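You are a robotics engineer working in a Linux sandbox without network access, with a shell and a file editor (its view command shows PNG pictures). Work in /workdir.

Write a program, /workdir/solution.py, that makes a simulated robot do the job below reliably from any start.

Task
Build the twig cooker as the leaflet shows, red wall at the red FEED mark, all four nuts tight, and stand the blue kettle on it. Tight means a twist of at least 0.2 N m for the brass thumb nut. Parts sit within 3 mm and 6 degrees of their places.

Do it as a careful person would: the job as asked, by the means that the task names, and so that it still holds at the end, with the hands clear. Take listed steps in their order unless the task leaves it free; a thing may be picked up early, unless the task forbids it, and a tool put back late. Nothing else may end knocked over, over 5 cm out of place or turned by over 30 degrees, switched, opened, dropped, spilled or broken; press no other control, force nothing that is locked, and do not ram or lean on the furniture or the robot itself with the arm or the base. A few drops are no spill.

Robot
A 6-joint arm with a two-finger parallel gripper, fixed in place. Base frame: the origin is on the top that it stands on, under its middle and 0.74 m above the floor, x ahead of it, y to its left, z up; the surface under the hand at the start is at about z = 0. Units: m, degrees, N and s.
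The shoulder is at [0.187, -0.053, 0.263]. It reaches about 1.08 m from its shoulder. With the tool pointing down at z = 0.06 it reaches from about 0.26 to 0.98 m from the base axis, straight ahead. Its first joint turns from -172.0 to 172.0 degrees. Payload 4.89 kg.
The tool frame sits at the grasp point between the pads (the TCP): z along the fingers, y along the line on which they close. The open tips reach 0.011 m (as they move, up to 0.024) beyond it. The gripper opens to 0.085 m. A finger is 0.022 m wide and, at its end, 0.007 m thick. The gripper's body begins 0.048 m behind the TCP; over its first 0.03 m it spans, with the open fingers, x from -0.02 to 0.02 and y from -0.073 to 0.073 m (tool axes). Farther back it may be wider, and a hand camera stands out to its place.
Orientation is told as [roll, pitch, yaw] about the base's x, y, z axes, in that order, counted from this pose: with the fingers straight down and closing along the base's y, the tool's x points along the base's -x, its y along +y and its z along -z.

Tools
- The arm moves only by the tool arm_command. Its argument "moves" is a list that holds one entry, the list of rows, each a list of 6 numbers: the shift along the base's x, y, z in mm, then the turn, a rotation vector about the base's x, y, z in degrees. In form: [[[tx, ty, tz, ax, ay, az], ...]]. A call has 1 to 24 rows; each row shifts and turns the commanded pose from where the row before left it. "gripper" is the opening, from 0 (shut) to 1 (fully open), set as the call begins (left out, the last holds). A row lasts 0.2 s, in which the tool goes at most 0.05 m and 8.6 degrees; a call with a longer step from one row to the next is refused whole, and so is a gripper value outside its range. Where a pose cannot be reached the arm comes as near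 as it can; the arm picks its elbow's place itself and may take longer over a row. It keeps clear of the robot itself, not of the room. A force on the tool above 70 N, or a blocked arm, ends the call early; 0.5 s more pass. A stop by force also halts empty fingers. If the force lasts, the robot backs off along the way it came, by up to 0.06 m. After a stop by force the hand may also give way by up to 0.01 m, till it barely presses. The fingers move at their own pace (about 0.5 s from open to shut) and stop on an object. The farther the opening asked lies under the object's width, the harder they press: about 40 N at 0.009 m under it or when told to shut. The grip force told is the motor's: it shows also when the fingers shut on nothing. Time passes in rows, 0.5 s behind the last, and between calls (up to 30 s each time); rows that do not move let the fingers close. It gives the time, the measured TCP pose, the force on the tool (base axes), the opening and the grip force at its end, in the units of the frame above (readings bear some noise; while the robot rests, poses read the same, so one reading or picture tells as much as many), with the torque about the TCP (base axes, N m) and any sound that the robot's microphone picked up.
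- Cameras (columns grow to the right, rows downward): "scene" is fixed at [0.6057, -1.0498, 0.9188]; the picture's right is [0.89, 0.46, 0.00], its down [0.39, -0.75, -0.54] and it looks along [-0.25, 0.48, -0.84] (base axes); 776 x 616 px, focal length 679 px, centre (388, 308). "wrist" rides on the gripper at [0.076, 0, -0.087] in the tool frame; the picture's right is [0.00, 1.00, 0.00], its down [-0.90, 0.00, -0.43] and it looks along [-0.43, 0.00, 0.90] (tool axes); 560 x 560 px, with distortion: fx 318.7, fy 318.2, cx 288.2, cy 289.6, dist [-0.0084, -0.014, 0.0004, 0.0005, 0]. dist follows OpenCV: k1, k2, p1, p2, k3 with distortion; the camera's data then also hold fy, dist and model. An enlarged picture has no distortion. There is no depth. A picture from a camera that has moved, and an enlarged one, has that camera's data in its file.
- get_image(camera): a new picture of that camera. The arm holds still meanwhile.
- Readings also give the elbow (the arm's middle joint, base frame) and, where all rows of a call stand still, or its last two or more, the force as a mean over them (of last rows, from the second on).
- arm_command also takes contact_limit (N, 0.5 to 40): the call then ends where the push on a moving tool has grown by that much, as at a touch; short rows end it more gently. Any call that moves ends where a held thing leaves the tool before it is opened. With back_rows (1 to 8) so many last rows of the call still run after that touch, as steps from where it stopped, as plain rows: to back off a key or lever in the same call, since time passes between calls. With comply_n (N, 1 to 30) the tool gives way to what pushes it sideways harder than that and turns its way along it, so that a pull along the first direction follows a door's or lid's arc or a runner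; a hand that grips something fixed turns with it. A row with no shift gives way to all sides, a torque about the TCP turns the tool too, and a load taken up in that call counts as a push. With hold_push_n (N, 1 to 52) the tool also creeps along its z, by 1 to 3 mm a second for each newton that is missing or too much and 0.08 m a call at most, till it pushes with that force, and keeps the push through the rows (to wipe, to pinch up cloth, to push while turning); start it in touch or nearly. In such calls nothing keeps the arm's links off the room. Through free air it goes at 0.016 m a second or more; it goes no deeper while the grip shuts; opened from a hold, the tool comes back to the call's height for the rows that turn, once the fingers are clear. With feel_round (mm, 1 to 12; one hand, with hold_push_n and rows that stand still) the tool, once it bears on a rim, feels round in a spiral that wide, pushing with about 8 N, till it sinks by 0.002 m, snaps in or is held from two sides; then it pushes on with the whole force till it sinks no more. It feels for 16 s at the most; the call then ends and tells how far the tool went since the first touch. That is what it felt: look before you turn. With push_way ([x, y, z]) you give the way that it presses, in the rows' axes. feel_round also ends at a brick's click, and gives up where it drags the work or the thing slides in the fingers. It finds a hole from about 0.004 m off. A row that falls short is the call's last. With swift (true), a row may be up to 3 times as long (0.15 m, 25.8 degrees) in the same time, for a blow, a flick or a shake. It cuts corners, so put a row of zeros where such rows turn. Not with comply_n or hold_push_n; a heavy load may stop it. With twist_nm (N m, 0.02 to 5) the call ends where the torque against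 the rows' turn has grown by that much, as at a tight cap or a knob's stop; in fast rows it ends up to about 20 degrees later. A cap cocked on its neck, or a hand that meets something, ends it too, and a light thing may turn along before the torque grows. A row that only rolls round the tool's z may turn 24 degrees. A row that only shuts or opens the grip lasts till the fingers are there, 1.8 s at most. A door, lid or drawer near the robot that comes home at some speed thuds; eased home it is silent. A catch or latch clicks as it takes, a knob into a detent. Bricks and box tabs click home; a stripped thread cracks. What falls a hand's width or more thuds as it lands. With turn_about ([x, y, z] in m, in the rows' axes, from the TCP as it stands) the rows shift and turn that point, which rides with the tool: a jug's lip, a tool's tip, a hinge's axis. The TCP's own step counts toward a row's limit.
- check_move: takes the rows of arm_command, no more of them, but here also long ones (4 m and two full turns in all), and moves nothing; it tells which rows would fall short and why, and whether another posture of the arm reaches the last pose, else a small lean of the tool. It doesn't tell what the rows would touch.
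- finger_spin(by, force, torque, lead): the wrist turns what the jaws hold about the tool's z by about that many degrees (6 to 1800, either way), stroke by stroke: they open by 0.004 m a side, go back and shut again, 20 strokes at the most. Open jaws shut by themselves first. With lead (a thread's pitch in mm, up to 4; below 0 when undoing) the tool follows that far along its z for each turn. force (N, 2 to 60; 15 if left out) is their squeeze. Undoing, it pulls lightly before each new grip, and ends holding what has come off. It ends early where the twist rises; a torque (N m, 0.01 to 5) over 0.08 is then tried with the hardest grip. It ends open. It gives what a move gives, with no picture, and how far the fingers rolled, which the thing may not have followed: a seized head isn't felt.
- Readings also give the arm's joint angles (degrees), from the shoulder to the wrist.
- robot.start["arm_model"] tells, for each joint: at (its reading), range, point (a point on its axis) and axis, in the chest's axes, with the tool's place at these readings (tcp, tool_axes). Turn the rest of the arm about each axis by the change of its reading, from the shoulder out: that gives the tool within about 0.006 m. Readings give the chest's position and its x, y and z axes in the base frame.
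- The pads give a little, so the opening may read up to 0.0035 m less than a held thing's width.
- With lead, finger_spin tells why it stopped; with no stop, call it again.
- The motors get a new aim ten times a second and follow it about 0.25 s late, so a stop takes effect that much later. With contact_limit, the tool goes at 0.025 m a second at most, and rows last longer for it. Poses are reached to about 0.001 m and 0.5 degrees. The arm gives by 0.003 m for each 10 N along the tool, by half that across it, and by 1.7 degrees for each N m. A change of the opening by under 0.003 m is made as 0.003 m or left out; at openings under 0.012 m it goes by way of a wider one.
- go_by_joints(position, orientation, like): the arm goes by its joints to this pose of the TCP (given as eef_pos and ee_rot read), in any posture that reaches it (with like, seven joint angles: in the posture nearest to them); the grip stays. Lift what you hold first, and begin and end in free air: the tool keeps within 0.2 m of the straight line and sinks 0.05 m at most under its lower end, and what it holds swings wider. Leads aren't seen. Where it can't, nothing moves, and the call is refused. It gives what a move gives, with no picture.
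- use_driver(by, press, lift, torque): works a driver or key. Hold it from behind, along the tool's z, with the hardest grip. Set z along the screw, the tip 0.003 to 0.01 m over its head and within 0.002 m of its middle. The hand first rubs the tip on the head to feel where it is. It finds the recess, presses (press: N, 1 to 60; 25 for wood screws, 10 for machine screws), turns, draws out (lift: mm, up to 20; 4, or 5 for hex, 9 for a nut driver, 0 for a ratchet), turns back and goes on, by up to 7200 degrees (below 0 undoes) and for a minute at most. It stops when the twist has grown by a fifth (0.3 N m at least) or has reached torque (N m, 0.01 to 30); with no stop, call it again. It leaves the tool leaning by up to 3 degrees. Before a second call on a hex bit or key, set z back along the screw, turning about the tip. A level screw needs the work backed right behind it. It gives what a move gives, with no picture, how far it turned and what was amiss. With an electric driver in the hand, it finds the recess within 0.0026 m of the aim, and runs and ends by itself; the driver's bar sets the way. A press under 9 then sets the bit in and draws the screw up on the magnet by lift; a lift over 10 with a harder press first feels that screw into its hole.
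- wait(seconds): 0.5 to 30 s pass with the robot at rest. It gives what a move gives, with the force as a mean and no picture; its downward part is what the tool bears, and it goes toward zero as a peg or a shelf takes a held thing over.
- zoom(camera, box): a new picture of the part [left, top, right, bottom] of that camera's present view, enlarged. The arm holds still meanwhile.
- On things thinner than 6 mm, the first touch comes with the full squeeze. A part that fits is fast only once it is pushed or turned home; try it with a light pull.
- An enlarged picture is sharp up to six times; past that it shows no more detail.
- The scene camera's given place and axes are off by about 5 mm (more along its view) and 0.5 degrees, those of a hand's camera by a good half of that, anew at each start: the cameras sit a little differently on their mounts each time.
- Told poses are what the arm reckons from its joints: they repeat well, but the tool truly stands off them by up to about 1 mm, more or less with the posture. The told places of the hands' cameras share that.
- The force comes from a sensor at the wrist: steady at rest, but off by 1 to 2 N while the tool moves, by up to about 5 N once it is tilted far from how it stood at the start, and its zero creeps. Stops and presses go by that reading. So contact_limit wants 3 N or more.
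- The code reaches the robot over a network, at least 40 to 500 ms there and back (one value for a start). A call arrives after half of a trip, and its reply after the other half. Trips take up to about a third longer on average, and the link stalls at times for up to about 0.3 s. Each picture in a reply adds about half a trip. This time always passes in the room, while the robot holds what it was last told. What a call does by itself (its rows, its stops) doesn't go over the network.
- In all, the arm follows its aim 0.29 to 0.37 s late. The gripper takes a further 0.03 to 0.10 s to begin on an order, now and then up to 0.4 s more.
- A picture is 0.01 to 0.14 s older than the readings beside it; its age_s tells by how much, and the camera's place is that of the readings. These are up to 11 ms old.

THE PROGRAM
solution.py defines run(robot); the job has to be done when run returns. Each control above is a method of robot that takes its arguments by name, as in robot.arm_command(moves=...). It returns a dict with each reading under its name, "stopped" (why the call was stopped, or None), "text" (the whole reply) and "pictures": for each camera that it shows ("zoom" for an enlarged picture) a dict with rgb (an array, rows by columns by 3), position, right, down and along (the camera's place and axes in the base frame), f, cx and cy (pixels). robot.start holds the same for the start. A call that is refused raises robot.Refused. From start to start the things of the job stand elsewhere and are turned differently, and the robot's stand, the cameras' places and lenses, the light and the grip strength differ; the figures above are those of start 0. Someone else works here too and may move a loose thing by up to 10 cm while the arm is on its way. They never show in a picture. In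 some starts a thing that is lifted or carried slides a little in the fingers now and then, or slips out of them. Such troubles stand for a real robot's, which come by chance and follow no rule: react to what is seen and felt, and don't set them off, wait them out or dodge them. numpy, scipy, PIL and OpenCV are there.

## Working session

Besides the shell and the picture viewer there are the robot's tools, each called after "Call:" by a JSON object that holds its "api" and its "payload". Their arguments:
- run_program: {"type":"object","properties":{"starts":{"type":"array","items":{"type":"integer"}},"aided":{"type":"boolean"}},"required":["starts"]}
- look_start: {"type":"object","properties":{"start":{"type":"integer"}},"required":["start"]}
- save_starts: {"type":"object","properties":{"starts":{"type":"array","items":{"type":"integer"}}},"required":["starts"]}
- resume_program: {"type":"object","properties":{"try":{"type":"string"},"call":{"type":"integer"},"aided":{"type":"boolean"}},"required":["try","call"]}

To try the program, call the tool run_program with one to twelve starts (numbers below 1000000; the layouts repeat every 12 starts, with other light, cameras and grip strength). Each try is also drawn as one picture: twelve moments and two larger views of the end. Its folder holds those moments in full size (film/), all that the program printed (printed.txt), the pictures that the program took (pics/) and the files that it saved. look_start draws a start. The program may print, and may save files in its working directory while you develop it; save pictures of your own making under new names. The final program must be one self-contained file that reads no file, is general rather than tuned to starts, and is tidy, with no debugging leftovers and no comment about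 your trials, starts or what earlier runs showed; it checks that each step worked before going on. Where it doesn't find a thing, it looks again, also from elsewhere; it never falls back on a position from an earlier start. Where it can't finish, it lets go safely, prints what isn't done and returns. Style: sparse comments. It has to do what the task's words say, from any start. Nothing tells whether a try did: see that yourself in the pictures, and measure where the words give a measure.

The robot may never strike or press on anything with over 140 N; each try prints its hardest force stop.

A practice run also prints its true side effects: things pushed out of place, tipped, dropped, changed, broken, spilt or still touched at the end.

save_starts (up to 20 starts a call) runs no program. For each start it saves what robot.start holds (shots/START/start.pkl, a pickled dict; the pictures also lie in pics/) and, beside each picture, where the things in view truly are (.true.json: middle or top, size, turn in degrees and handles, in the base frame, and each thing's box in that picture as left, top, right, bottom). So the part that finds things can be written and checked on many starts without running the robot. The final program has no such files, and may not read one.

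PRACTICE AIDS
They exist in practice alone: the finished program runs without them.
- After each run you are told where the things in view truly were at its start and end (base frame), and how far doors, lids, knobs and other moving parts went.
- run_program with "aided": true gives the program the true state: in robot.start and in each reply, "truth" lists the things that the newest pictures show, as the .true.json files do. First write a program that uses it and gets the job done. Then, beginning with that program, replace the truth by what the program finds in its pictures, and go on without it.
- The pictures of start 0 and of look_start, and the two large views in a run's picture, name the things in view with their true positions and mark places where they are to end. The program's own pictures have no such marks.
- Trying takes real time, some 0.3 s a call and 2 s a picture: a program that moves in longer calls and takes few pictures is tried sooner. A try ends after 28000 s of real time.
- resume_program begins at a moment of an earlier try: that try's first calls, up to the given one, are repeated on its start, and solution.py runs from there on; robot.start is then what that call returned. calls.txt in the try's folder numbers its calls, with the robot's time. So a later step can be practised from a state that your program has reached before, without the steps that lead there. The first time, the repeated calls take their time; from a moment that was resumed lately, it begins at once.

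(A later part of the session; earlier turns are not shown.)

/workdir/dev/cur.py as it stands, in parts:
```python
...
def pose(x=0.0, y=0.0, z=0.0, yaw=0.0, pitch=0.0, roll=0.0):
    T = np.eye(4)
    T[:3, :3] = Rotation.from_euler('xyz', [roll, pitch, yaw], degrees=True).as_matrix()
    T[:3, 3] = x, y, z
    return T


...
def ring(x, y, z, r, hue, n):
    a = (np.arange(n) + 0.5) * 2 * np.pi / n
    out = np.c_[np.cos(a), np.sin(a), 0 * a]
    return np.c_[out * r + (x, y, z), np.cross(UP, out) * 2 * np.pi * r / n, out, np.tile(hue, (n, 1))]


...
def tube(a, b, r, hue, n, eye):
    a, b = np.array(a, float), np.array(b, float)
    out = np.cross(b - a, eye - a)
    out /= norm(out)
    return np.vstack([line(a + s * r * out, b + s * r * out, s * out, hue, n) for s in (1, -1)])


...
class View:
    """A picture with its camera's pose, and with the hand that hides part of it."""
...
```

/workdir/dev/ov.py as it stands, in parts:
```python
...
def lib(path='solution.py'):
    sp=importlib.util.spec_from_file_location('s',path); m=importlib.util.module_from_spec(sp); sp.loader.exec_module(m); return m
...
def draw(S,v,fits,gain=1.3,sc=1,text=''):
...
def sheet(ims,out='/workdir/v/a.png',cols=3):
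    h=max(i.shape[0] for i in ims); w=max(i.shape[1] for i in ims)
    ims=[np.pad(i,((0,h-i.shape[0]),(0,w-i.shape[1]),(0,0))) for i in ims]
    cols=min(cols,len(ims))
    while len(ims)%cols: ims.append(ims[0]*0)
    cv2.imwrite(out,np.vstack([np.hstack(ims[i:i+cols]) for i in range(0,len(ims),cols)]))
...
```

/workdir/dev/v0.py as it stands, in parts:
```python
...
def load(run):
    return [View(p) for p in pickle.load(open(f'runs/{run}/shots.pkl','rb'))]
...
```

```bash
cd /workdir; cat src/c_vision.py src/d_arm.py src/dev.py
```

```text
class View:
    """A picture with its camera's pose, and with the hand that hides part of it."""

    def __init__(self, picture, mount=np.eye(4), tool=None, width=0.0):
        rgb = picture['rgb']
        self.f, self.centre = picture['f'], np.array([picture['cx'], picture['cy']]) - 0.5
        if picture.get('dist') is not None:
            K = np.array([[self.f, 0, self.centre[0]], [0, self.f, self.centre[1]], [0, 0, 1]])
            told = K * [1, 1, 1]
            told[1, 1] = picture.get('fy', self.f)
            rgb = cv2.undistort(rgb, told, np.array(picture['dist'], float), None, K)
        self.rgb = rgb.astype(np.float32)
        u, _, vt = np.linalg.svd(np.c_[picture['right'], picture['down'], picture['along']])
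        self.told = np.eye(4)
        self.told[:3, :3], self.told[:3, 3] = u @ vt, picture['position']
        self.camera, self.tool, self.width = self.told @ mount, tool, width

    def project(self, points, camera=None):
        camera = self.camera if camera is None else camera
        q = (points - camera[:3, 3]) @ camera[:3, :3]
        return q[..., :2] / np.maximum(q[..., 2:], 1e-3) * self.f + self.centre

    def sample(self, uv):
        uv = uv.astype(np.float32)
        return cv2.remap(self.rgb, uv[..., 0], uv[..., 1], cv2.INTER_LINEAR, borderMode=cv2.BORDER_REPLICATE)

    def sees(self, points):
        uv = self.project(points)
        seen = ((uv > 4) & (uv < np.array(self.rgb.shape[1::-1]) - 5)).all(-1)
        if self.tool is not None:
            back = inv(self.tool)
            eye = apply(back, self.camera[:3, 3])
            rays = apply(back, points) - eye + 1e-9
            for low, high in hand_boxes(self.width)[:-2]:
                a, b = (low - eye) / rays, (high - eye) / rays
                seen &= np.minimum(a, b).max(-1) > np.minimum(np.maximum(a, b).min(-1), 1)
        return seen

    def outline(self, model, T):
        edges = model(apply(inv(T), self.camera[:3, 3]))
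        return edges[self.sees(apply(T, edges[:, :3]))]

    def match(self, edges, T, reach):
        """For each piece of edge: the best step in the picture within reach pixels, its normal and weight."""
        edges = turned(edges, T)
        uv = self.project(edges[:, :3])
        run = self.project(edges[:, :3] + edges[:, 3:6] / 2) - uv
        normal = run[:, ::-1] * (1, -1) / (norm(run, axis=1, keepdims=True) + 1e-9)
        normal *= np.sign(((self.project(edges[:, :3] + edges[:, 6:9] * 1e-4) - uv) * normal).sum(1, keepdims=True))
        across, along = np.arange(-int(reach) - 5, int(reach) + 5.1, 0.5), np.linspace(-0.8, 0.8, 7)
        grid = uv[:, None, None] + across[:, None] * normal[:, None, None] + along[:, None, None] * run[:, None, None]
        profile = self.sample(grid.reshape(len(uv), -1, 2)).reshape(len(uv), len(along), -1, 3).mean(1)
        slope = -2 * gaussian_filter1d(profile, 1.8, axis=1, order=1)
        step = np.where(edges[:, 9:].any(1)[:, None], (slope * edges[:, None, 9:]).sum(2), norm(slope, axis=2) * 0.7)
        peak = (step[:, 1:-1] >= step[:, :-2]) & (step[:, 1:-1] > step[:, 2:])
        j = (peak * step[:, 1:-1].clip(0) ** 0.5 * np.exp(-(across[1:-1] / reach) ** 2)).argmax(1) + 1
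        a, b, c = (step[np.arange(len(j)), j + k] for k in (-1, 0, 1))
        shift = across[j] + np.clip((a - c) / np.minimum(a - 2 * b + c, -1e-6) / 4, -0.5, 0.5)
        return uv + normal * shift[:, None], normal, np.clip((b - 1) / 3, 0, 1)


def fit(views, model, T, spread, reach=0.004, mount=None):
    """Lays a model's edges on the pictures' edges. spread: how far each of the part's six freedoms may be off.

    Gives the pose and the share of the outline that was met; with mount, also fits the camera's mount.
    """
    spread = np.r_[spread[:3], np.radians(spread[3:])]
    if mount is not None:
        spread = np.r_[spread, 0.003, 0.003, 0.005, 0.006, 0.006, 0.006]
    x, share = np.zeros(len(spread)), 0.0

    def misses(x):
        at, fix = T @ nudge(x * spread), None if mount is None else mount @ nudge((x * spread)[6:])
        return np.concatenate([((view.project(apply(at, points), None if fix is None else view.told @ fix) - uv) * normal).sum(1)
                               for view, points, uv, normal, _, _ in found])

    for k in (1, 1, 0.6, 0.35, 0.2, 0.1, 0.1):
        at, found = T @ nudge(x * spread), []
        for view in views:
            edges = view.outline(model, at)
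            if len(edges):
                pixels = view.f / norm(apply(at, edges[:, :3].mean(0)) - view.camera[:3, 3])
                near = max(2.0, reach * k * pixels)
                found.append((view, edges[:, :3], *view.match(edges, at, near), np.full(len(edges), near / 3)))
        if sum(len(f[1]) for f in found) < 8:
            return (T, 0.0) if mount is None else (T, 0.0, mount)
        weight, scale = (np.concatenate([f[i] for f in found]) for i in (4, 5))
        for _ in range(3):
            r = misses(x)
            J = np.array([(misses(x + d) - r) / 1e-3 for d in np.eye(len(x)) * 1e-3]).T
            w = weight / (scale ** 2 + r ** 2)
            x -= np.linalg.solve(J.T * w @ J + np.eye(len(x)), J.T * w @ r + x)
        share = np.mean((abs(misses(x)) < 1.5) & (weight > 0.2))
        if mount is not None:
            for view in views:
                view.camera = view.told @ mount @ nudge((x * spread)[6:])
    at = T @ nudge(x * spread)
    return (at, share) if mount is None else (at, share, mount @ nudge((x * spread)[6:]))


def posture(T):
    """First joint, distance from shoulder to wrist, and last joint for a tool pose."""
    wrist = T[:3, 3] - 0.242 * T[:3, 2] - (0.06, 0, 0.263)
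    first = np.arctan2(wrist[1], wrist[0]) - np.arcsin(min(1, 0.134 / norm(wrist[:2])))
    side = np.array([-np.sin(first), np.cos(first), 0])
    out = np.cross(T[:3, 2], side)
    out /= norm(out)
    last = np.arctan2(T[:3, 1] @ out, -T[:3, 0] @ out)
    return np.degrees(first), norm(wrist - 0.1 * out - 0.134 * side), np.degrees(last)


def in_reach(T):
    _, stretch, last = posture(T)
    wrist = T[:3, 3] - 0.242 * T[:3, 2]
    return 0.17 < stretch < 0.808 and abs(last) < 160 and norm(wrist[:2] - (0.06, 0)) > 0.255


def lean_and_yaw(T):
    """The tool's lean as a rotation vector, and its yaw counted the way that the last joint turns."""
    axis = np.cross(-UP, T[:3, 2])
    lean = axis / (norm(axis) + 1e-12) * np.arccos(np.clip(-T[2, 2], -1, 1))
    yaw = yaw_of(inv(nudge(np.r_[0, 0, 0, lean])) @ T)
    first, _, last = posture(T)
    return np.r_[lean, yaw + 360 * round((first - last - yaw) / 360)]


class Arm:
    def __init__(self, robot):
        self.robot, self.mount = robot, np.eye(4)
        self.note(robot.start)

    def note(self, reply):
        roll, pitch, yaw = reply['ee_rot']
        self.at = pose(*reply['eef_pos'], yaw, pitch, roll) @ DOWN
        self.force, self.width = np.array(reply['wrist_force']), reply['grip_width']
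        self.reply = reply
        return reply['stopped']

    def send(self, rows, **options):
        for i in range(0, len(rows), 24):
            stopped = self.note(self.robot.arm_command(moves=[np.array(rows[i:i + 24], float).tolist()], **options))
            log('send', len(rows[i:i + 24]), options, self.at[:3, 3], 'F', self.force, 'w', self.width, 'stop', stopped)  # DEV
            if stopped:
                return stopped
        return None

    def rows_to(self, T, pace):
        a, b = lean_and_yaw(self.at), lean_and_yaw(T)
        way, turn = T[:3, 3] - self.at[:3, 3], np.degrees(norm((b - a)[:3])) + abs(b[3] - a[3])
        n = int(max(norm(way) / pace, turn / 7.5)) + 1
        steps = np.r_[0.5, np.ones(n), 0.5] if n > 2 else np.ones(n)
        rows, last = [], self.at
        for t in np.cumsum(steps) / steps.sum():
            c = a + (b - a) * t
            here = moved(nudge(np.r_[0, 0, 0, c[:3]]) @ pose(yaw=c[3]) @ DOWN, self.at[:3, 3] + way * t)
            rows.append(np.r_[(here - last)[:3, 3] * 1000, turn_between(last, here)])
            last = here
        return rows

    def can_go(self, T):
        rows = np.array(self.rows_to(T, 0.04))
        rows = [part.sum(0).tolist() for part in np.array_split(rows, min(len(rows), 24))]
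        return 'fall short' not in self.robot.check_move(moves=[rows])['text']

    def go(self, T, pace=0.035, **options):
        stopped = self.send(self.rows_to(T, pace), **options)
        if stopped or norm(self.at[:3, 3] - T[:3, 3]) > 0.01:
            raise Trouble(f'the arm did not get to {T[:3, 3].round(3)}: {stopped}')

    def travel(self, T, height, **options):
        """Up to height, across and down."""
        start, end = (moved(A, UP * max(0, height - A[2, 3])) for A in (self.at, T))
        if start[2, 3] > self.at[2, 3] + 0.003:
            self.go(start)
        self.go(end, **options)
        if end[2, 3] > T[2, 3] + 0.001:
            self.go(T)

    def shift(self, way, step, **options):
        n = int(np.ceil(norm(way) / step - 1e-6)) or 1
        return self.send([np.r_[np.array(way) * 1000 / n, 0, 0, 0]] * n, **options)

    def line_up(self, T, point, within):
        """Brings a point that rides with the tool to its place, from above, so that the joints' play is taken up."""
        for _ in range(8):
            off, turn = apply(T, point) - apply(self.at, point), turn_between(self.at, T)
            if _ and norm(off[:2]) < within and norm(turn) < 0.35 and abs(off[2]) < 0.002:
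                break
            turn *= norm(turn) > 0.2
            off -= np.cross(np.radians(turn), self.at[:3, :3] @ point)
            gain = 1 if _ < 2 else 0.7
            self.send([np.r_[off * gain * 1000 + UP * 6, turn * gain]] + [(0, 0, -2, 0, 0, 0)] * 3)
        log('lined up', _, off * 1000, turn)  # DEV

    def grip(self, width):
        self.send([np.zeros(6)] * 3, gripper=float(np.clip(width / 0.085, 0, 1)))

    def look(self, points=None):
        """A picture from the hand, enlarged round the points."""
        box = [0, 0, 560, 560]
        if points is not None:
            q = apply(inv(self.at @ CAMERA), points)
            uv = np.clip(q[:, :2] / np.maximum(q[:, 2:], 0.01) * 319 + 289, 0, 560)
            half = np.clip(np.ptp(uv, axis=0).max() / 2 + 14, 60, 280)
            middle = np.clip((uv.min(0) + uv.max(0)) / 2, half, 560 - half)
            box = [int(v) for v in np.r_[middle - half, middle + half]]
        if box[2] - box[0] > 500:
            picture = self.robot.get_image(camera='wrist')['pictures']['wrist']
        else:
            picture = self.robot.zoom(camera='wrist', box=box)['pictures']['zoom']
        keep(picture, self)  # DEV
        return View(picture, self.mount, self.at, self.width)


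import pickle, os
np.set_printoptions(precision=4, suppress=True, linewidth=200)
SHOTS = []
CALLS = [0]


def log(*a):
    print(f'[{CALLS[0]}]', *a)


def show(T):
    return f'({T[0,3]*1000:.2f} {T[1,3]*1000:.2f} {T[2,3]*1000:.2f} | ' + ' '.join(f'{v:.2f}' for v in Rotation.from_matrix(T[:3, :3]).as_euler('xyz', degrees=True)) + ')'


def keep(picture, arm):
    d = {k: v for k, v in picture.items() if k != 'rgb'}
    SHOTS.append(dict(picture=d, mount=arm.mount, tool=arm.at, width=arm.width, call=CALLS[0], fits=[]))


def tag(name, T, share=None):
    log('fit', name, show(T), share if share is None else round(share, 2), 'shot', len(SHOTS) - 1)
    if SHOTS:
        SHOTS[-1]['fits'].append((name, T, share))


class Counted:
    def __init__(self, robot):
        self._r = robot
        self.start, self.Refused = robot.start, robot.Refused

    def __getattr__(self, name):
        def call(**k):
            CALLS[0] += 1
            r = getattr(self._r, name)(**k)
            if name in ('zoom', 'get_image'):
                LAST[:] = [r['pictures']]
            extra = [l for l in r['text'].split('\n') if l.split(':')[0] not in KNOWN]
            if extra and name not in ('zoom', 'get_image', 'check_move'):
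                log('   >>', name, ' | '.join(extra)[:400])
            return r
        return call


LAST = []
KNOWN = {'time_s', 'eef_pos', 'ee_rot', 'wrist_force', 'torque', 'grip_width', 'gripper_force', 'joint angles', 'elbow', 'chest position', 'chest axes', "joints allow a turn about the tool's z of"}


def dump(job=None):
    pickle.dump(SHOTS, open('shots.pkl', 'wb'))
```

```bash
cd /workdir; cat dev/e4.py dev/ov.py dev/v0.py mont.py
```

```text
def grasp(x, y, z, yaw, lean):
    return pose(x, y, z, yaw, -lean) @ DOWN @ pose(z=-0.008)

def run(robot):
    robot = Counted(robot)
    try: main(robot)
    finally: dump()

def main(robot):
    arm = Arm(robot)
    H = pose(.267, -.517, 0, 85)
    arm.go(moved(arm.at, UP * (.38 - arm.at[2, 3])))
    views = []
    for x, y, z, yaw, lean in ((0, -.02, .24, 90, 0), (.07, -.06, .22, 180, 0), (-.06, -.08, .22, 270, 0), (-.03, .0, .2, 270, 22), (-.05, -.02, .22, 360, 0), (0.03,0,.2,180,22)):
        T = H @ pose(x, y, z, yaw, -lean) @ DOWN
        log(posture(T), in_reach(T))
        arm.go(T)
        views.append(arm.look(apply(H, np.r_[corners(.09, .11, 0, .01), corners(.07, .07, .13, .13)])))
    H, share, arm.mount = fit(views, hearth_edges, H, (.01, .01, .001, .05, .05, 3), .008, np.eye(4))
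    log(show(H), share, show(arm.mount))
    for v in views:
        T, s = fit([v], hearth_edges, H, (.01, .01, .001, .01, .01, 3)); log(show(T), s)
    for (x, y), rod, lean, yaws in (((.315, -.878), 0, 9, (90,)), ((.292, -.922), 1, 21, (90,)), ((.377, -.911), 3, 24, (90,)), ((.353, -.955), 2, 39, (90,))):
        P = pose(x, y, 0.012, 62)
        G = min((grasp(0, 0, .085, a, lean) for a in (0, 90, 180, 270)), key=lambda G: posture(P @ G)[1])
        arm.travel(moved(P @ G, UP * .05), .24, gripper=.034 / .085)
        v = arm.look(apply(P, corners(.02, .02, .09, .1)))
        P, s = fit([v], post_edges, P, (.005, .005, .0005, .01, .01, 4)); tag('post', P, s)
        arm.go(moved(P @ G, UP * .03))
        arm.shift((P @ G - arm.at)[:3, 3], .005, contact_limit=6)
        v = arm.look(apply(P, corners(.02, .02, .0, .1)))
        P, s = fit([v], post_edges, P, (.005, .005, .0005, .01, .01, 4)); tag('post', P, s)
        arm.grip(0)
        held = inv(arm.at) @ P; log('held', show(held))
        arm.shift(UP * .01, .003)
        v = arm.look(apply(arm.at @ held, corners(.02, .02, .0, .1))); tag('held', arm.at @ held)
        goal = max((H @ pose(*RODS[rod], FLOOR, a) for a in (0, 90, 180, 270)), key=lambda T: (T @ inv(held))[:3, 2] @ H[:3, 1])
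        held = inv(G)
        arm.travel(moved(goal @ inv(held), UP * .15), .24)
        v = arm.look(apply(arm.at @ held, corners(.02, .02, -.04, .1))); tag('held', arm.at @ held)
        T, s = fit([v], post_edges, arm.at @ held, (.001, .001, .0005, 1, 1, 1)); tag('post', T, s); log(show(inv(held) @ inv(arm.at) @ T))
        v = arm.look()
        T, s = fit([v], hearth_edges, H, (.002, .002, .0003, .01, .01, .3)); tag('hearth', T, s)
        arm.line_up(moved(goal @ inv(held), UP * .122), held[:3, 3], .0003)
        v = arm.look(apply(arm.at @ held, corners(.02, .02, -.02, .02))); tag('held', arm.at @ held)
        stop = arm.shift(-UP * .014, .0007, contact_limit=4)
        log('bottom', show(inv(H) @ arm.at @ held))
        if stop:
            arm.send([np.zeros(6)] * 3, hold_push_n=6, feel_round=3, push_way=[0, 0, -1])
            log('bottom', show(inv(H) @ arm.at @ held))
        for _ in range(4):
            arm.shift(-UP * .025, .004, contact_limit=8)
        stop = arm.shift(-UP * .012, .001, contact_limit=6)
        log('bottom', show(inv(H) @ arm.at @ held))
        arm.grip(.034)
        arm.shift(UP * .06, .02)
        v = arm.look(apply(goal, corners(.02, .02, .09, .12)))
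        T, s = fit([v], post_edges, goal, (.002, .002, .002, .01, .01, 4)); tag('post', T, s); log(show(inv(goal) @ T))
import sys,glob,pickle,importlib.util,numpy as np,cv2
def lib(path='solution.py'):
    sp=importlib.util.spec_from_file_location('s',path); m=importlib.util.module_from_spec(sp); sp.loader.exec_module(m); return m
def shots(S,run):
    run=glob.glob(f'/workdir/runs/{run}*')[0]
    D=pickle.load(open(run+'/shots.pkl','rb'))
    files=[f for f in sorted(glob.glob(run+'/pics/*.png'),key=lambda f:int(f.split('/')[-1].split('_')[0])) if not f.split('/')[-1].startswith('000')]
    import json
    meta=[json.load(open(f[:-3]+'json')) for f in files]; k=0
    for d in D:
        while k<len(files) and not (abs(meta[k]['f']-d['picture']['f'])<.1 and np.allclose(meta[k]['position'],d['picture']['position'],atol=2e-4) and abs(meta[k]['cx']-d['picture']['cx'])<.1): k+=1
        d['file']=files[k] if k<len(files) else None; k+=1
    return D
def view(S,d):
    return S.View(dict(d['picture'],rgb=cv2.imread(d['file'])[...,::-1].copy()),d['mount'],d['tool'],d['width'])
def draw(S,v,fits,gain=1.3,sc=1,text=''):
    im=cv2.resize(np.clip(v.rgb*gain,0,255).astype(np.uint8),None,fx=sc,fy=sc,interpolation=cv2.INTER_CUBIC)
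    for model,T in fits:
        E=v.outline(model,T)
        if not len(E): continue
        E=S.turned(E,T)
        for a,b in zip(v.project(E[:,:3]-E[:,3:6]*.25),v.project(E[:,:3]+E[:,3:6]*.25)):
            cv2.line(im,tuple(map(int,(a+.5)*sc*16-8)),tuple(map(int,(b+.5)*sc*16-8)),(0,255,0),1,cv2.LINE_AA,4)
    cv2.putText(im,text,(4,16),0,.5,(255,255,0),1,cv2.LINE_AA)
    return im[...,::-1]
def sheet(ims,out='/workdir/v/a.png',cols=3):
    h=max(i.shape[0] for i in ims); w=max(i.shape[1] for i in ims)
    ims=[np.pad(i,((0,h-i.shape[0]),(0,w-i.shape[1]),(0,0))) for i in ims]
    cols=min(cols,len(ims))
    while len(ims)%cols: ims.append(ims[0]*0)
    cv2.imwrite(out,np.vstack([np.hstack(ims[i:i+cols]) for i in range(0,len(ims),cols)]))
if __name__=='__main__':
    S=lib(); D=shots(S,sys.argv[1]); ims=[]
    for k in sys.argv[2:]:
        d=D[int(k)]; v=view(S,d)
        f=[(getattr(S,n if n.endswith('_edges') else n+'_edges'),T) for n,T,_ in d['fits'] if hasattr(S,n+'_edges') or hasattr(S,n)]
        ims.append(draw(S,v,f,text=k+' '+' '.join(f'{n} {s if s is None else round(s,2)}' for n,_,s in d['fits']),sc=1 if len(sys.argv)<=8 else .75))
    sheet(ims,cols=3 if len(ims)<=6 else 4)
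import numpy as np, cv2, pickle
from scipy.spatial.transform import Rotation as Rot
from scipy.optimize import least_squares
from scipy.ndimage import gaussian_filter1d
class View:
    def __init__(s,pic):
        img=pic['rgb']; s.f,s.cx,s.cy=pic['f'],pic['cx']-.5,pic['cy']-.5
        if pic.get('dist') is not None:
            K=np.array([[s.f,0,s.cx],[0,pic.get('fy',s.f),s.cy],[0,0,1]]); K2=K.copy(); K2[1,1]=s.f
            img=cv2.undistort(img,K,np.array(pic['dist'],float),None,K2)
        s.rgb=img; s.img=img.astype(np.float32); s.c0=np.array(pic['position'],float)
        u,_,vt=np.linalg.svd(np.array([pic['right'],pic['down'],pic['along']])); s.A0=u@vt
        s.fix(np.zeros(6)); s.pic=pic
    def fix(s,e):
        s.c=s.c0+s.A0.T@e[:3]; s.A=Rot.from_rotvec(e[3:]).as_matrix().T@s.A0
    def project(s,P):
        q=(P-s.c)@s.A.T
        return q[...,:2]/q[...,2:]*s.f+[s.cx,s.cy]
    def ray(s,uv):
        uv=np.array(uv,float); return np.concatenate([(uv-[s.cx,s.cy])/s.f,np.ones(uv.shape[:-1]+(1,))],-1)@s.A
    def hit(s,uv,z):
        d=s.ray(uv); return s.c+d*((z-s.c[2])/d[...,2:])
def tri(obs):
    A=np.zeros((3,3));b=np.zeros(3)
    for v,uv in obs:
        d=v.ray(uv); d/=np.linalg.norm(d); M=np.eye(3)-np.outer(d,d); A+=M; b+=M@v.c
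    P=np.linalg.solve(A,b)
    return P
def load(run):
    return [View(p) for p in pickle.load(open(f'runs/{run}/shots.pkl','rb'))]
def ortho(v,c,yaw,z,half,res):
    n=int(2*half/res); g=(np.arange(n)+.5)*res-half; X,Y=np.meshgrid(g,-g)
    a=np.radians(yaw); P=np.stack([c[0]+X*np.cos(a)-Y*np.sin(a),c[1]+X*np.sin(a)+Y*np.cos(a),X*0+z],-1)
    uv=v.project(P).astype(np.float32)
    return cv2.remap(v.rgb,uv[...,0],uv[...,1],cv2.INTER_CUBIC)
def rz(a): return Rot.from_euler('z',a,degrees=True).as_matrix()
GREY=(-.7,0,.7); STEEL=(0,0,1); RED=(.7,-.7,0); BRASS=(0,.7,-.7); DARK=(-.5,-.5,0); BRIGHT=(.5,.5,.5); BLUE=(-.7,0,.7)
def line(a,b,out,hue,step=.004,n=None):
    a,b=np.array(a,float),np.array(b,float); L=np.linalg.norm(b-a); n=n or max(1,int(round(L/step)))
    P=a+np.outer((np.arange(n)+.5)/n,b-a)
    return np.c_[P,np.tile(np.r_[(b-a)/n,out,hue],(n,1))]
def ring(x,y,z,r,hue,n=36,eye=None,z2=None):
    a=(np.arange(n)+.5)*2*np.pi/n; o=np.c_[np.cos(a),np.sin(a),0*a]; P=o*r+[x,y,z]
    if z2 is not None: P[((eye-P)*o).sum(1)>0,2]=z2
    return np.c_[P,np.c_[-o[:,1],o[:,0],0*a]*2*np.pi*r/n,o,np.tile(hue,(n,1))]
def rect(x,y,z,hx,hy,hue,n,eye=None,z2=None,f=.95):
    E=[]
    for o in ((1,0),(-1,0),(0,1),(0,-1)):
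        m=np.array([x+o[0]*hx,y+o[1]*hy,z]); t=np.array([o[1]*hx,o[0]*hy,0])*f; o3=np.r_[o,0]
        if z2 is not None and (eye-m)@o3>0: m[2]=z2
        E.append(line(m-t,m+t,o3,hue,n=n[0] if o[1] else n[1]))
    return np.vstack(E)
def tube(a,b,r,hue,eye,n):
    a,b=np.array(a,float),np.array(b,float); o=np.cross(b-a,eye-a); o/=np.linalg.norm(o)
    return np.vstack([line(a+s*r*o,b+s*r*o,s*o,hue,n=n) for s in(1,-1)])
def measure(v,E,R,p,reach,low=1.5):
    P=E[:,:3]@R.T+p; uv=v.project(P); t=v.project(P+E[:,3:6]@R.T*.5)-uv; L=np.linalg.norm(t,axis=1,keepdims=True)+1e-9
    n=t[:,::-1]*[1,-1]/L; n*=np.sign(((v.project(P+E[:,6:9]@R.T*1e-4)-uv)*n).sum(1,keepdims=True))
    r=int(np.ceil(reach)); s=np.arange(-r-4,r+4.01,.5); k=np.linspace(-.8,.8,5)
    G=(uv[:,None,None]+s[None,None,:,None]*n[:,None,None]+k[None,:,None,None]*t[:,None,None]).astype(np.float32).reshape(len(E),-1,2)
    I=cv2.remap(v.img,G[...,0],G[...,1],cv2.INTER_LINEAR,borderMode=cv2.BORDER_REPLICATE).reshape(len(E),5,len(s),3).mean(1)
    g=-2*gaussian_filter1d((I*E[:,None,9:12]).sum(2),1.6,axis=1,order=1)
    h=(g*np.exp(-.5*(s/(reach*.8))**2))[:,8:-8]; j=h.argmax(1)+8; i=np.arange(len(E))
    for _ in range(2): j=np.clip(j+(g[i,j+1]>g[i,j])-(g[i,j-1]>g[i,j]).astype(int),2,len(s)-3)
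    a,b,c=g[i,j-1],g[i,j],g[i,j+1]; d=s[j]+.5*np.clip((a-c)/(2*np.minimum(a-2*b+c,-1e-6)),-1,1)
    H,W=v.img.shape[:2]; ins=(uv>3).all(1)&(uv<[W-4,H-4]).all(1)
    w=np.clip((b-low)/4,0,1)*ins
    return uv+n*d[:,None],n,w,ins
def draw(v,E,R,p,sc=2,m=None):
    im=cv2.resize(np.clip(v.img*1.3,0,255).astype(np.uint8),None,fx=sc,fy=sc,interpolation=cv2.INTER_CUBIC)
    P=E[:,:3]@R.T+p; T=E[:,3:6]@R.T*.3
    for a,b in zip(v.project(P-T),v.project(P+T)):
        cv2.line(im,tuple(map(int,(a+.5)*sc*16-8)),tuple(map(int,(b+.5)*sc*16-8)),(0,255,0),1,cv2.LINE_AA,4)
    return im[...,::-1]
def solve(V,model,x0,sig,names,reaches=(8,5,3,2,2),cam=None):
    """x=[x,y,z,yaw,shape...]; cam: also fit the last six as the camera's mount"""
    x=np.array(x0,float); x0=x.copy(); sig=np.array(sig,float)
    for reach in reaches:
        if cam:
            for v in V: v.fix(x[-6:])
        R=rz(x[3]); eyes=[(v.c-x[:3])@R for v in V]; sh=lambda x:x[4:len(x)-6*bool(cam)]
        M=[measure(v,model(e,*sh(x)),R,x[:3],reach) for v,e in zip(V,eyes)]
        def res(y):
            x=x0+y*sig; r=[]
            for v,e,(uv,n,w,_) in zip(V,eyes,M):
                if cam: v.fix(x[-6:])
                r.append(((v.project(model(e,*sh(x))[:,:3]@rz(x[3]).T+x[:3])-uv)*n).sum(1)*w)
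            return np.r_[np.concatenate(r),y*.3]
        s=least_squares(res,(x-x0)/sig,loss='cauchy',f_scale=reach/4,max_nfev=8); x=x0+s.x*sig
    print('rms',np.median(abs(s.fun[s.fun!=0]))*1.48,' '.join(f'{n}={a*(1 if n=="yaw" else 1000):.2f}' for n,a in zip(['x','y','z','yaw']+names,x)))
    return x
def show(V,model,x,n,out='v/a.png',sc=1.5,cols=3):
    R=rz(x[3]); ims=[draw(v,model((v.c-x[:3])@R,*x[4:4+n]),R,x[:3],sc) for v in V]
    while len(ims)%cols: ims.append(ims[0]*0)
    cv2.imwrite(out,np.vstack([np.hstack(ims[i:i+cols]) for i in range(0,len(ims),cols)]))
import sys
from PIL import Image
def mont(files,out,cols=3,scale=1.0):
    ims=[Image.open(f).convert('RGB') for f in files]
    w=int(max(i.width for i in ims)*scale);h=int(max(i.height for i in ims)*scale)
    rows=(len(ims)+cols-1)//cols
    M=Image.new('RGB',(w*cols,h*rows))
    for k,i in enumerate(ims):
        M.paste(i.resize((int(i.width*scale),int(i.height*scale)),Image.LANCZOS),((k%cols)*w,(k//cols)*h))
    M.save(out)
if __name__=='__main__':
    mont(sys.argv[4:],sys.argv[1],int(sys.argv[2]),float(sys.argv[3]))
```

View /workdir/start0/pics/000_scene.png

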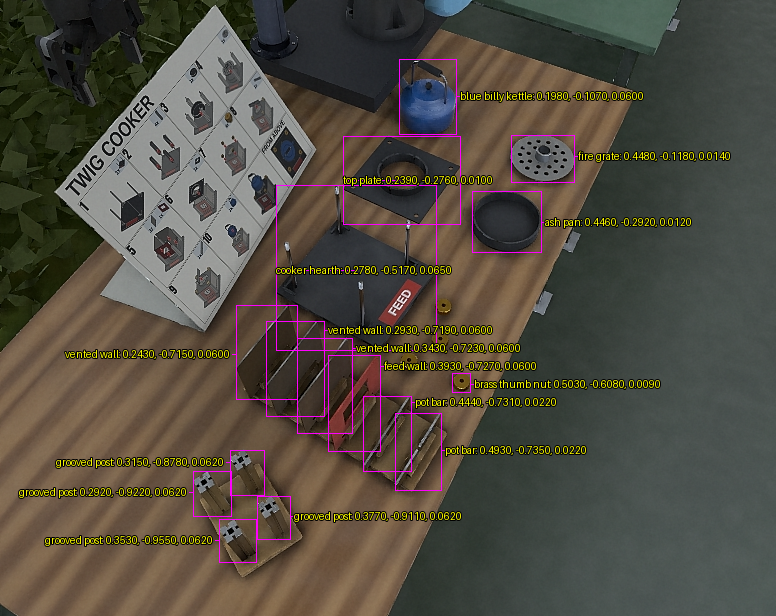

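```bash
cd /workdir; ls shots/0 shots/0/pics; python -c "
import json
d=json.load(open('shots/0/pics/000_scene.true.json'))
for t in (d if isinstance(d,list) else d.get('things',d)): print(t)
"; ls runs/005_start0 runs/005_start0/pics | head -80; cat dev/e2.py
```

```text
shots/0:
pics
start.pkl

shots/0/pics:
000_scene.json
000_scene.png
000_scene.true.json
000_wrist.json
000_wrist.png
000_wrist.true.json
{'name': 'cooker hearth', 'centre': [0.278, -0.517, 0.065], 'size': [0.176, 0.198, 0.129], 'yaw': 85.0, 'tilt': 0, 'foot_top_z': [0.0, 0.129], 'box': [276, 185, 436, 350]}
{'name': 'grooved post', 'centre': [0.353, -0.955, 0.062], 'size': [0.02, 0.02, 0.1], 'yaw': 62.0, 'tilt': 0, 'foot_top_z': [0.012, 0.112], 'box': [219, 519, 256, 562]}
{'name': 'grooved post', 'centre': [0.377, -0.911, 0.062], 'size': [0.02, 0.02, 0.1], 'yaw': 62.0, 'tilt': 0, 'foot_top_z': [0.012, 0.112], 'box': [257, 496, 290, 539]}
{'name': 'grooved post', 'centre': [0.292, -0.922, 0.062], 'size': [0.02, 0.02, 0.1], 'yaw': 62.0, 'tilt': 0, 'foot_top_z': [0.012, 0.112], 'box': [193, 471, 231, 516]}
{'name': 'grooved post', 'centre': [0.315, -0.878, 0.062], 'size': [0.02, 0.02, 0.1], 'yaw': 62.0, 'tilt': 0, 'foot_top_z': [0.012, 0.112], 'box': [230, 450, 264, 495]}
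{'name': 'feed wall', 'centre': [0.393, -0.727, 0.06], 'size': [0.116, 0.002, 0.099], 'yaw': 86.0, 'tilt': 1, 'foot_top_z': [0.01, 0.109], 'box': [328, 355, 380, 451]}
{'name': 'vented wall', 'centre': [0.343, -0.723, 0.06], 'size': [0.116, 0.002, 0.099], 'yaw': 86.0, 'tilt': 1, 'foot_top_z': [0.01, 0.109], 'box': [297, 338, 352, 433]}
{'name': 'vented wall', 'centre': [0.293, -0.719, 0.06], 'size': [0.116, 0.002, 0.099], 'yaw': 86.0, 'tilt': 1, 'foot_top_z': [0.01, 0.109], 'box': [266, 321, 324, 416]}
{'name': 'vented wall', 'centre': [0.243, -0.715, 0.06], 'size': [0.116, 0.002, 0.099], 'yaw': 86.0, 'tilt': 1, 'foot_top_z': [0.01, 0.109], 'box': [236, 305, 297, 399]}
{'name': 'ash pan', 'centre': [0.446, -0.292, 0.012], 'size': [0.116, 0.116, 0.024], 'yaw': 84.0, 'tilt': 0, 'foot_top_z': [0.0, 0.024], 'box': [472, 191, 541, 252]}
{'name': 'fire grate', 'centre': [0.448, -0.118, 0.014], 'size': [0.116, 0.116, 0.027], 'yaw': 95.0, 'tilt': 0, 'foot_top_z': [0.0, 0.027], 'box': [511, 135, 574, 182]}
{'name': 'top plate', 'centre': [0.239, -0.276, 0.01], 'size': [0.156, 0.156, 0.019], 'yaw': 87.0, 'tilt': 0, 'foot_top_z': [0.0, 0.019], 'box': [343, 136, 460, 224]}
{'name': 'pot bar', 'centre': [0.493, -0.735, 0.022], 'size': [0.12, 0.003, 0.024], 'yaw': 86.0, 'tilt': 0, 'foot_top_z': [0.01, 0.034], 'box': [395, 413, 441, 490]}
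{'name': 'pot bar', 'centre': [0.444, -0.731, 0.022], 'size': [0.12, 0.003, 0.024], 'yaw': 86.0, 'tilt': 180, 'foot_top_z': [0.01, 0.034], 'box': [363, 396, 411, 471]}
{'name': 'blue billy kettle', 'centre': [0.198, -0.107, 0.06], 'size': [0.127, 0.106, 0.119], 'yaw': 167.0, 'tilt': 0, 'foot_top_z': [0.0, 0.119], 'box': [399, 59, 456, 134]}
{'name': 'brass thumb nut', 'centre': [0.503, -0.608, 0.009], 'size': [0.025, 0.025, 0.018], 'yaw': 83.0, 'tilt': 0, 'foot_top_z': [0.0, 0.018], 'box': [452, 373, 470, 392]}
runs/005_start0:
calls.txt
film
film.png
pics
printed.txt
shots.pkl
solution.py

runs/005_start0/pics:
000_scene.json
000_scene.png
000_wrist.json
000_wrist.png
044_wrist.json
044_wrist.png
045_zoom.json
045_zoom.png
048_wrist.json
048_wrist.png
049_zoom.json
049_zoom.png
052_wrist.json
052_wrist.png
053_zoom.json
053_zoom.png
055_wrist.json
055_wrist.png
056_zoom.json
056_zoom.png
059_wrist.json
059_wrist.png
060_zoom.json
060_zoom.png
062_wrist.json
062_wrist.png
063_zoom.json
063_zoom.png
066_wrist.json
066_wrist.png
067_zoom.json
067_zoom.png
073_zoom.json
073_zoom.png
079_zoom.json
079_zoom.png
086_zoom.json
086_zoom.png
092_zoom.json
092_zoom.png
098_zoom.json
098_zoom.png
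104_zoom.json
104_zoom.png
110_zoom.json
110_zoom.png
116_zoom.json
116_zoom.png
122_zoom.json
122_zoom.png
128_zoom.json
128_zoom.png
134_zoom.json
134_zoom.png
140_zoom.json
140_zoom.png
145_zoom.json
145_zoom.png
151_zoom.json
151_zoom.png
157_zoom.json
157_zoom.png
162_zoom.json
162_zoom.png
168_zoom.json
168_zoom.png
173_zoom.json
173_zoom.png
179_zoom.json
179_zoom.png
def run(robot):
    a=A(robot)
    a.go([-0.0358,-0.5777,0.42])
    a.go([0.3,-0.55,0.35],tool(0))
    a.go([0.28,-0.52,0.2],tool(0))
    def raw(rows):
        r=a.take(robot.arm_command(moves=[rows])); print(rows[0],len(rows),r['eef_pos'],r['ee_rot'],r['joint angles'])
    for i in range(3): raw([[0,0,0,0,0,0]])
    for i in range(5): raw([[0.2,0,0,0,0,0]])
    for i in range(5): raw([[-0.2,0,0,0,0,0]])
    for i in range(4): raw([[0,0.3,0,0,0,0]])
    for i in range(4): raw([[0,-0.3,0,0,0,0]])
    for i in range(4): raw([[0,0,0,0.15,0,0]])
    for i in range(4): raw([[0,0,0,0,0,0.15]])
    for i in range(4): a.go([0.28,-0.52,0.2],tool(0))
    H=np.array([.286,-.518,0])
    for yaw,tilt,z in ((-5,0,.2),(85,0,.2),(-95,0,.2),(-185,0,.2),(-95,25,.2),(-95,-20,.17),(-5,25,.2)):
        R=tool(yaw,tilt)
        d=R@np.array([-.3,0,.95]); d=d/-d[2]
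        c=H+[0,0,.06]-d*(z+.087-.06)
        a.go(c-R@CAM,R)
        a.pic('hearth')
        a.pic('hearthz',box(a,cube(H,.09,0.0,.01)+cube(H,.07,.13,.13)))
    for name,c,r,h,views in (('plate',(.239,-.276),.08,.02,((-170,0,.3),(-170,35,.27),(-260,45,.27))),
        ('pan',(.446,-.292),.06,.024,((-90,0,.25),(-90,40,.25))),
        ('grate',(.448,-.118),.06,.027,((-90,0,.25),(-90,40,.25),(90,65,.28))),
        ('kettle',(.198,-.107),.07,.12,((-170,25,.35),(-170,50,.33))),
        ('nut',(.503,-.608),.014,.018,((-90,0,.2),(-90,50,.2))),
        ('bars',(.468,-.733),.065,.034,((-90,0,.3),(-4,25,.3),(-184,55,.3))),
        ('walls',(.37,-.725),.065,.11,((-90,15,.3),(-184,55,.33))),
        ('posts',(.335,-.916),.06,.11,((-90,30,.3),(-90,50,.3))),
        ):
        for yaw,off,dist in views:
            p,R=campose([c[0],c[1],h/2],dist,yaw,off)
            a.go(np.r_[a.p[:2],max(a.p[2],.2)])
            y0=np.degrees(np.arctan2(-a.R[0,1],a.R[1,1])); q1=np.degrees(np.arctan2(p[1],p[0]-.06))-15
            yc=a.q[0]-a.q[6]; yt=q1-((q1-yaw+180)%360-180)
            a.go((a.p+np.r_[p[:2],max(p[2],.2)])/2,tool((yc+yt)/2))
            a.go(np.r_[p[:2],max(p[2],.2)],R)
            a.go(p,R)
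            a.pic(name,box(a,cube(c,r,0,h)))
    a.save()
```

```bash
cd /workdir; P=runs/005_start0/pics; python mont.py v/a.png 4 0.8 $P/079_zoom.png $P/086_zoom.png $P/098_zoom.png $P/110_zoom.png $P/116_zoom.png $P/122_zoom.png $P/128_zoom.png $P/140_zoom.png $P/151_zoom.png $P/157_zoom.png $P/162_zoom.png $P/168_zoom.png
```

```text
(no output)
```

View /workdir/v/a.png

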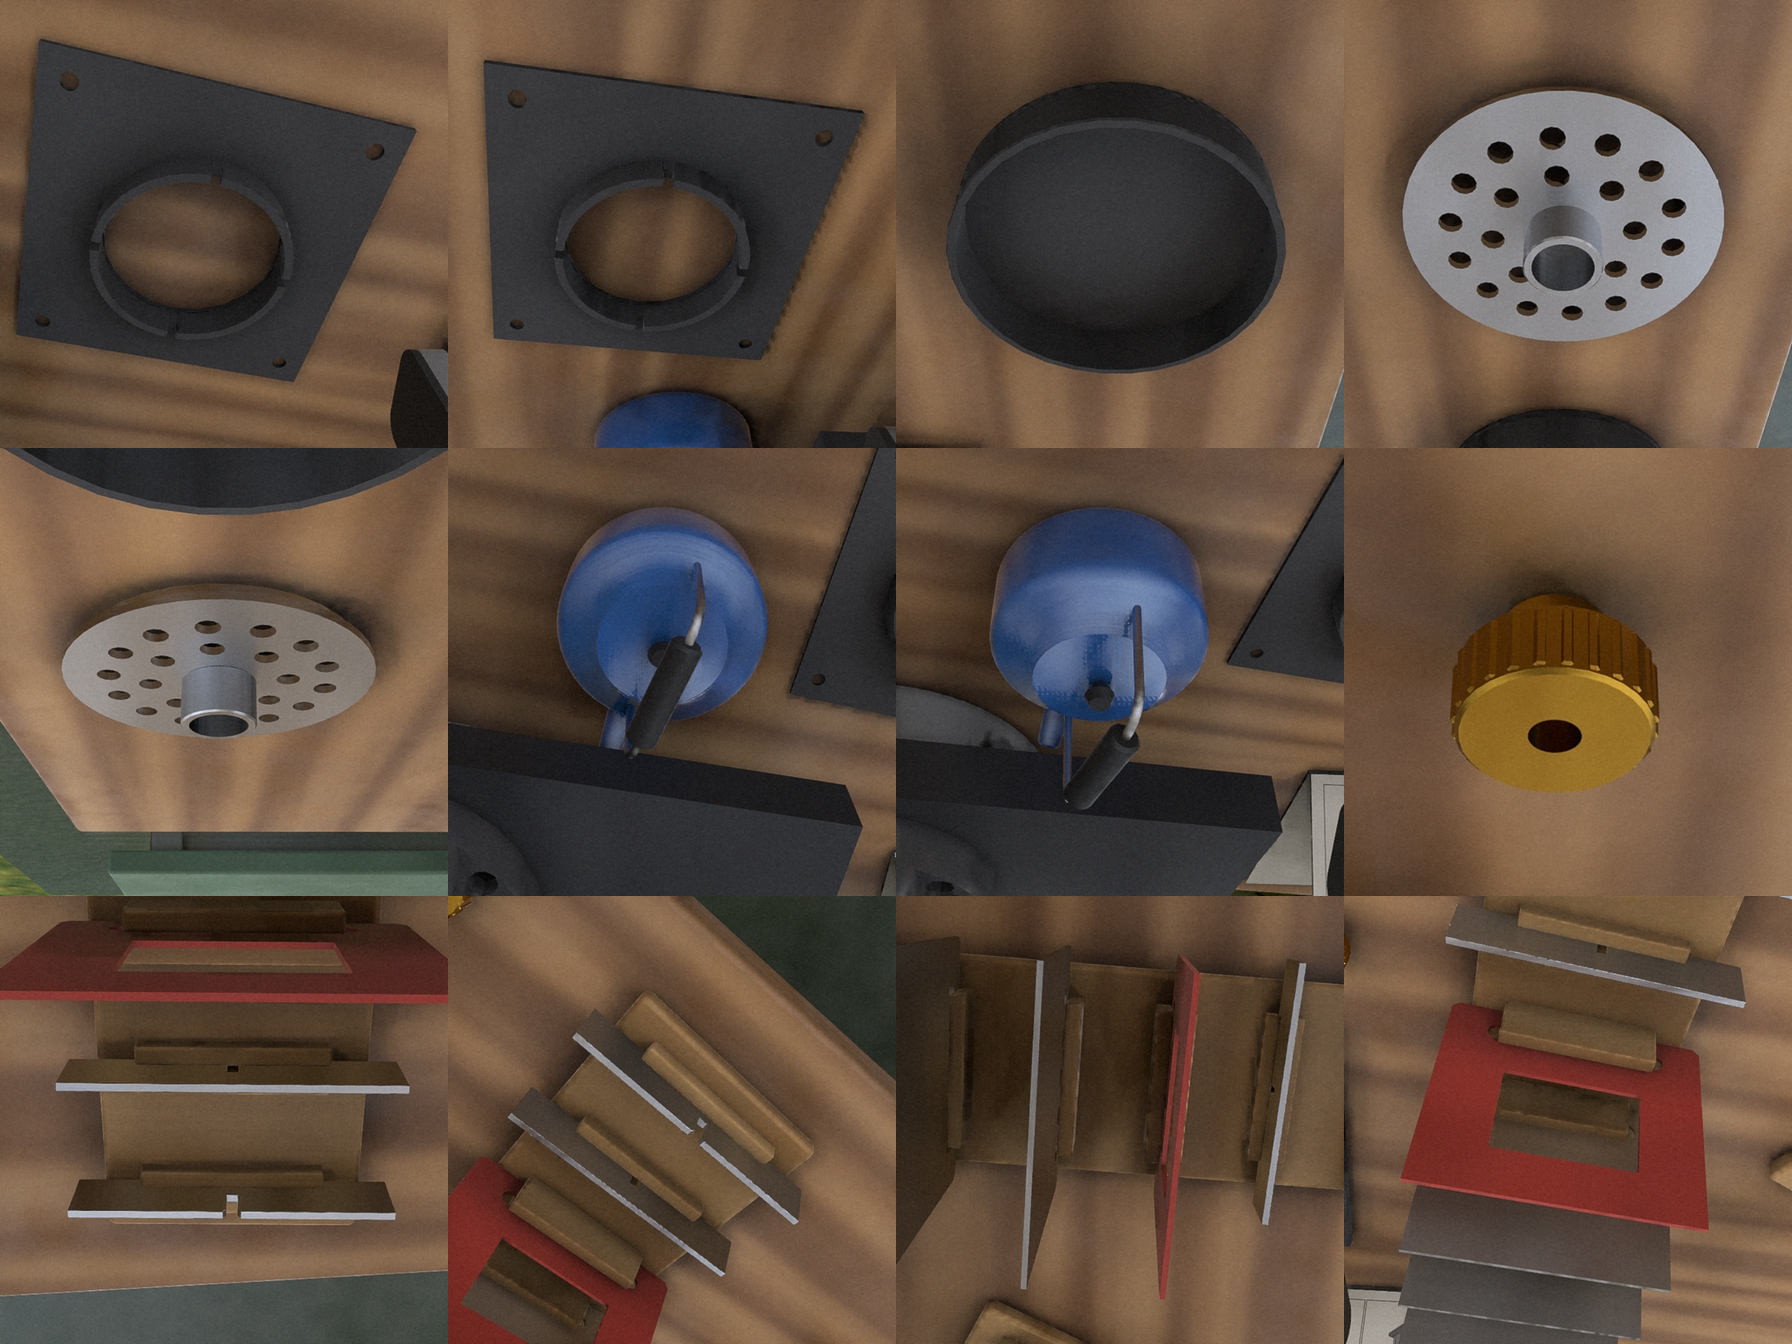

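```bash
cd /workdir; cat > dev/m6.py <<'E'
import sys,json; sys.path.insert(0,'dev')
from ov import *
S=lib('dev/cur.py')
def load(f,mount=np.eye(4)):
    d=json.load(open(f[:-3]+'json')); d['rgb']=cv2.imread(f)[...,::-1].copy(); return S.View(d,mount)
mount=S.pose(.0016,-.00015,.0065,-.14,.15,-.13)
V=[load(f'runs/005_start0/pics/{n}_zoom.png',mount) for n in (122,128)]
def kettle(eye):
    return np.vstack([S.ring(0,0,0.003,.053,S.BLUE,40),S.ring(0,0,.045,.053,S.BLUE,40),S.ring(0,0,.066,.03,S.BLUE,30),S.tube((-.024,0,.112),(.024,0,.112),.007,S.ANY,8,eye),S.ring(0,0,.08,.005,S.ANY,8),S.tube((.05,0,.03),(.07,0,.06),.006,S.ANY,4,eye)])
T=S.pose(.198,-.107,0,167)@S.pose(-.0105)
sheet([draw(S,v,[(kettle,T)],sc=1.6) for v in V])
E
python dev/m6.py
```

```text
(no output)
```

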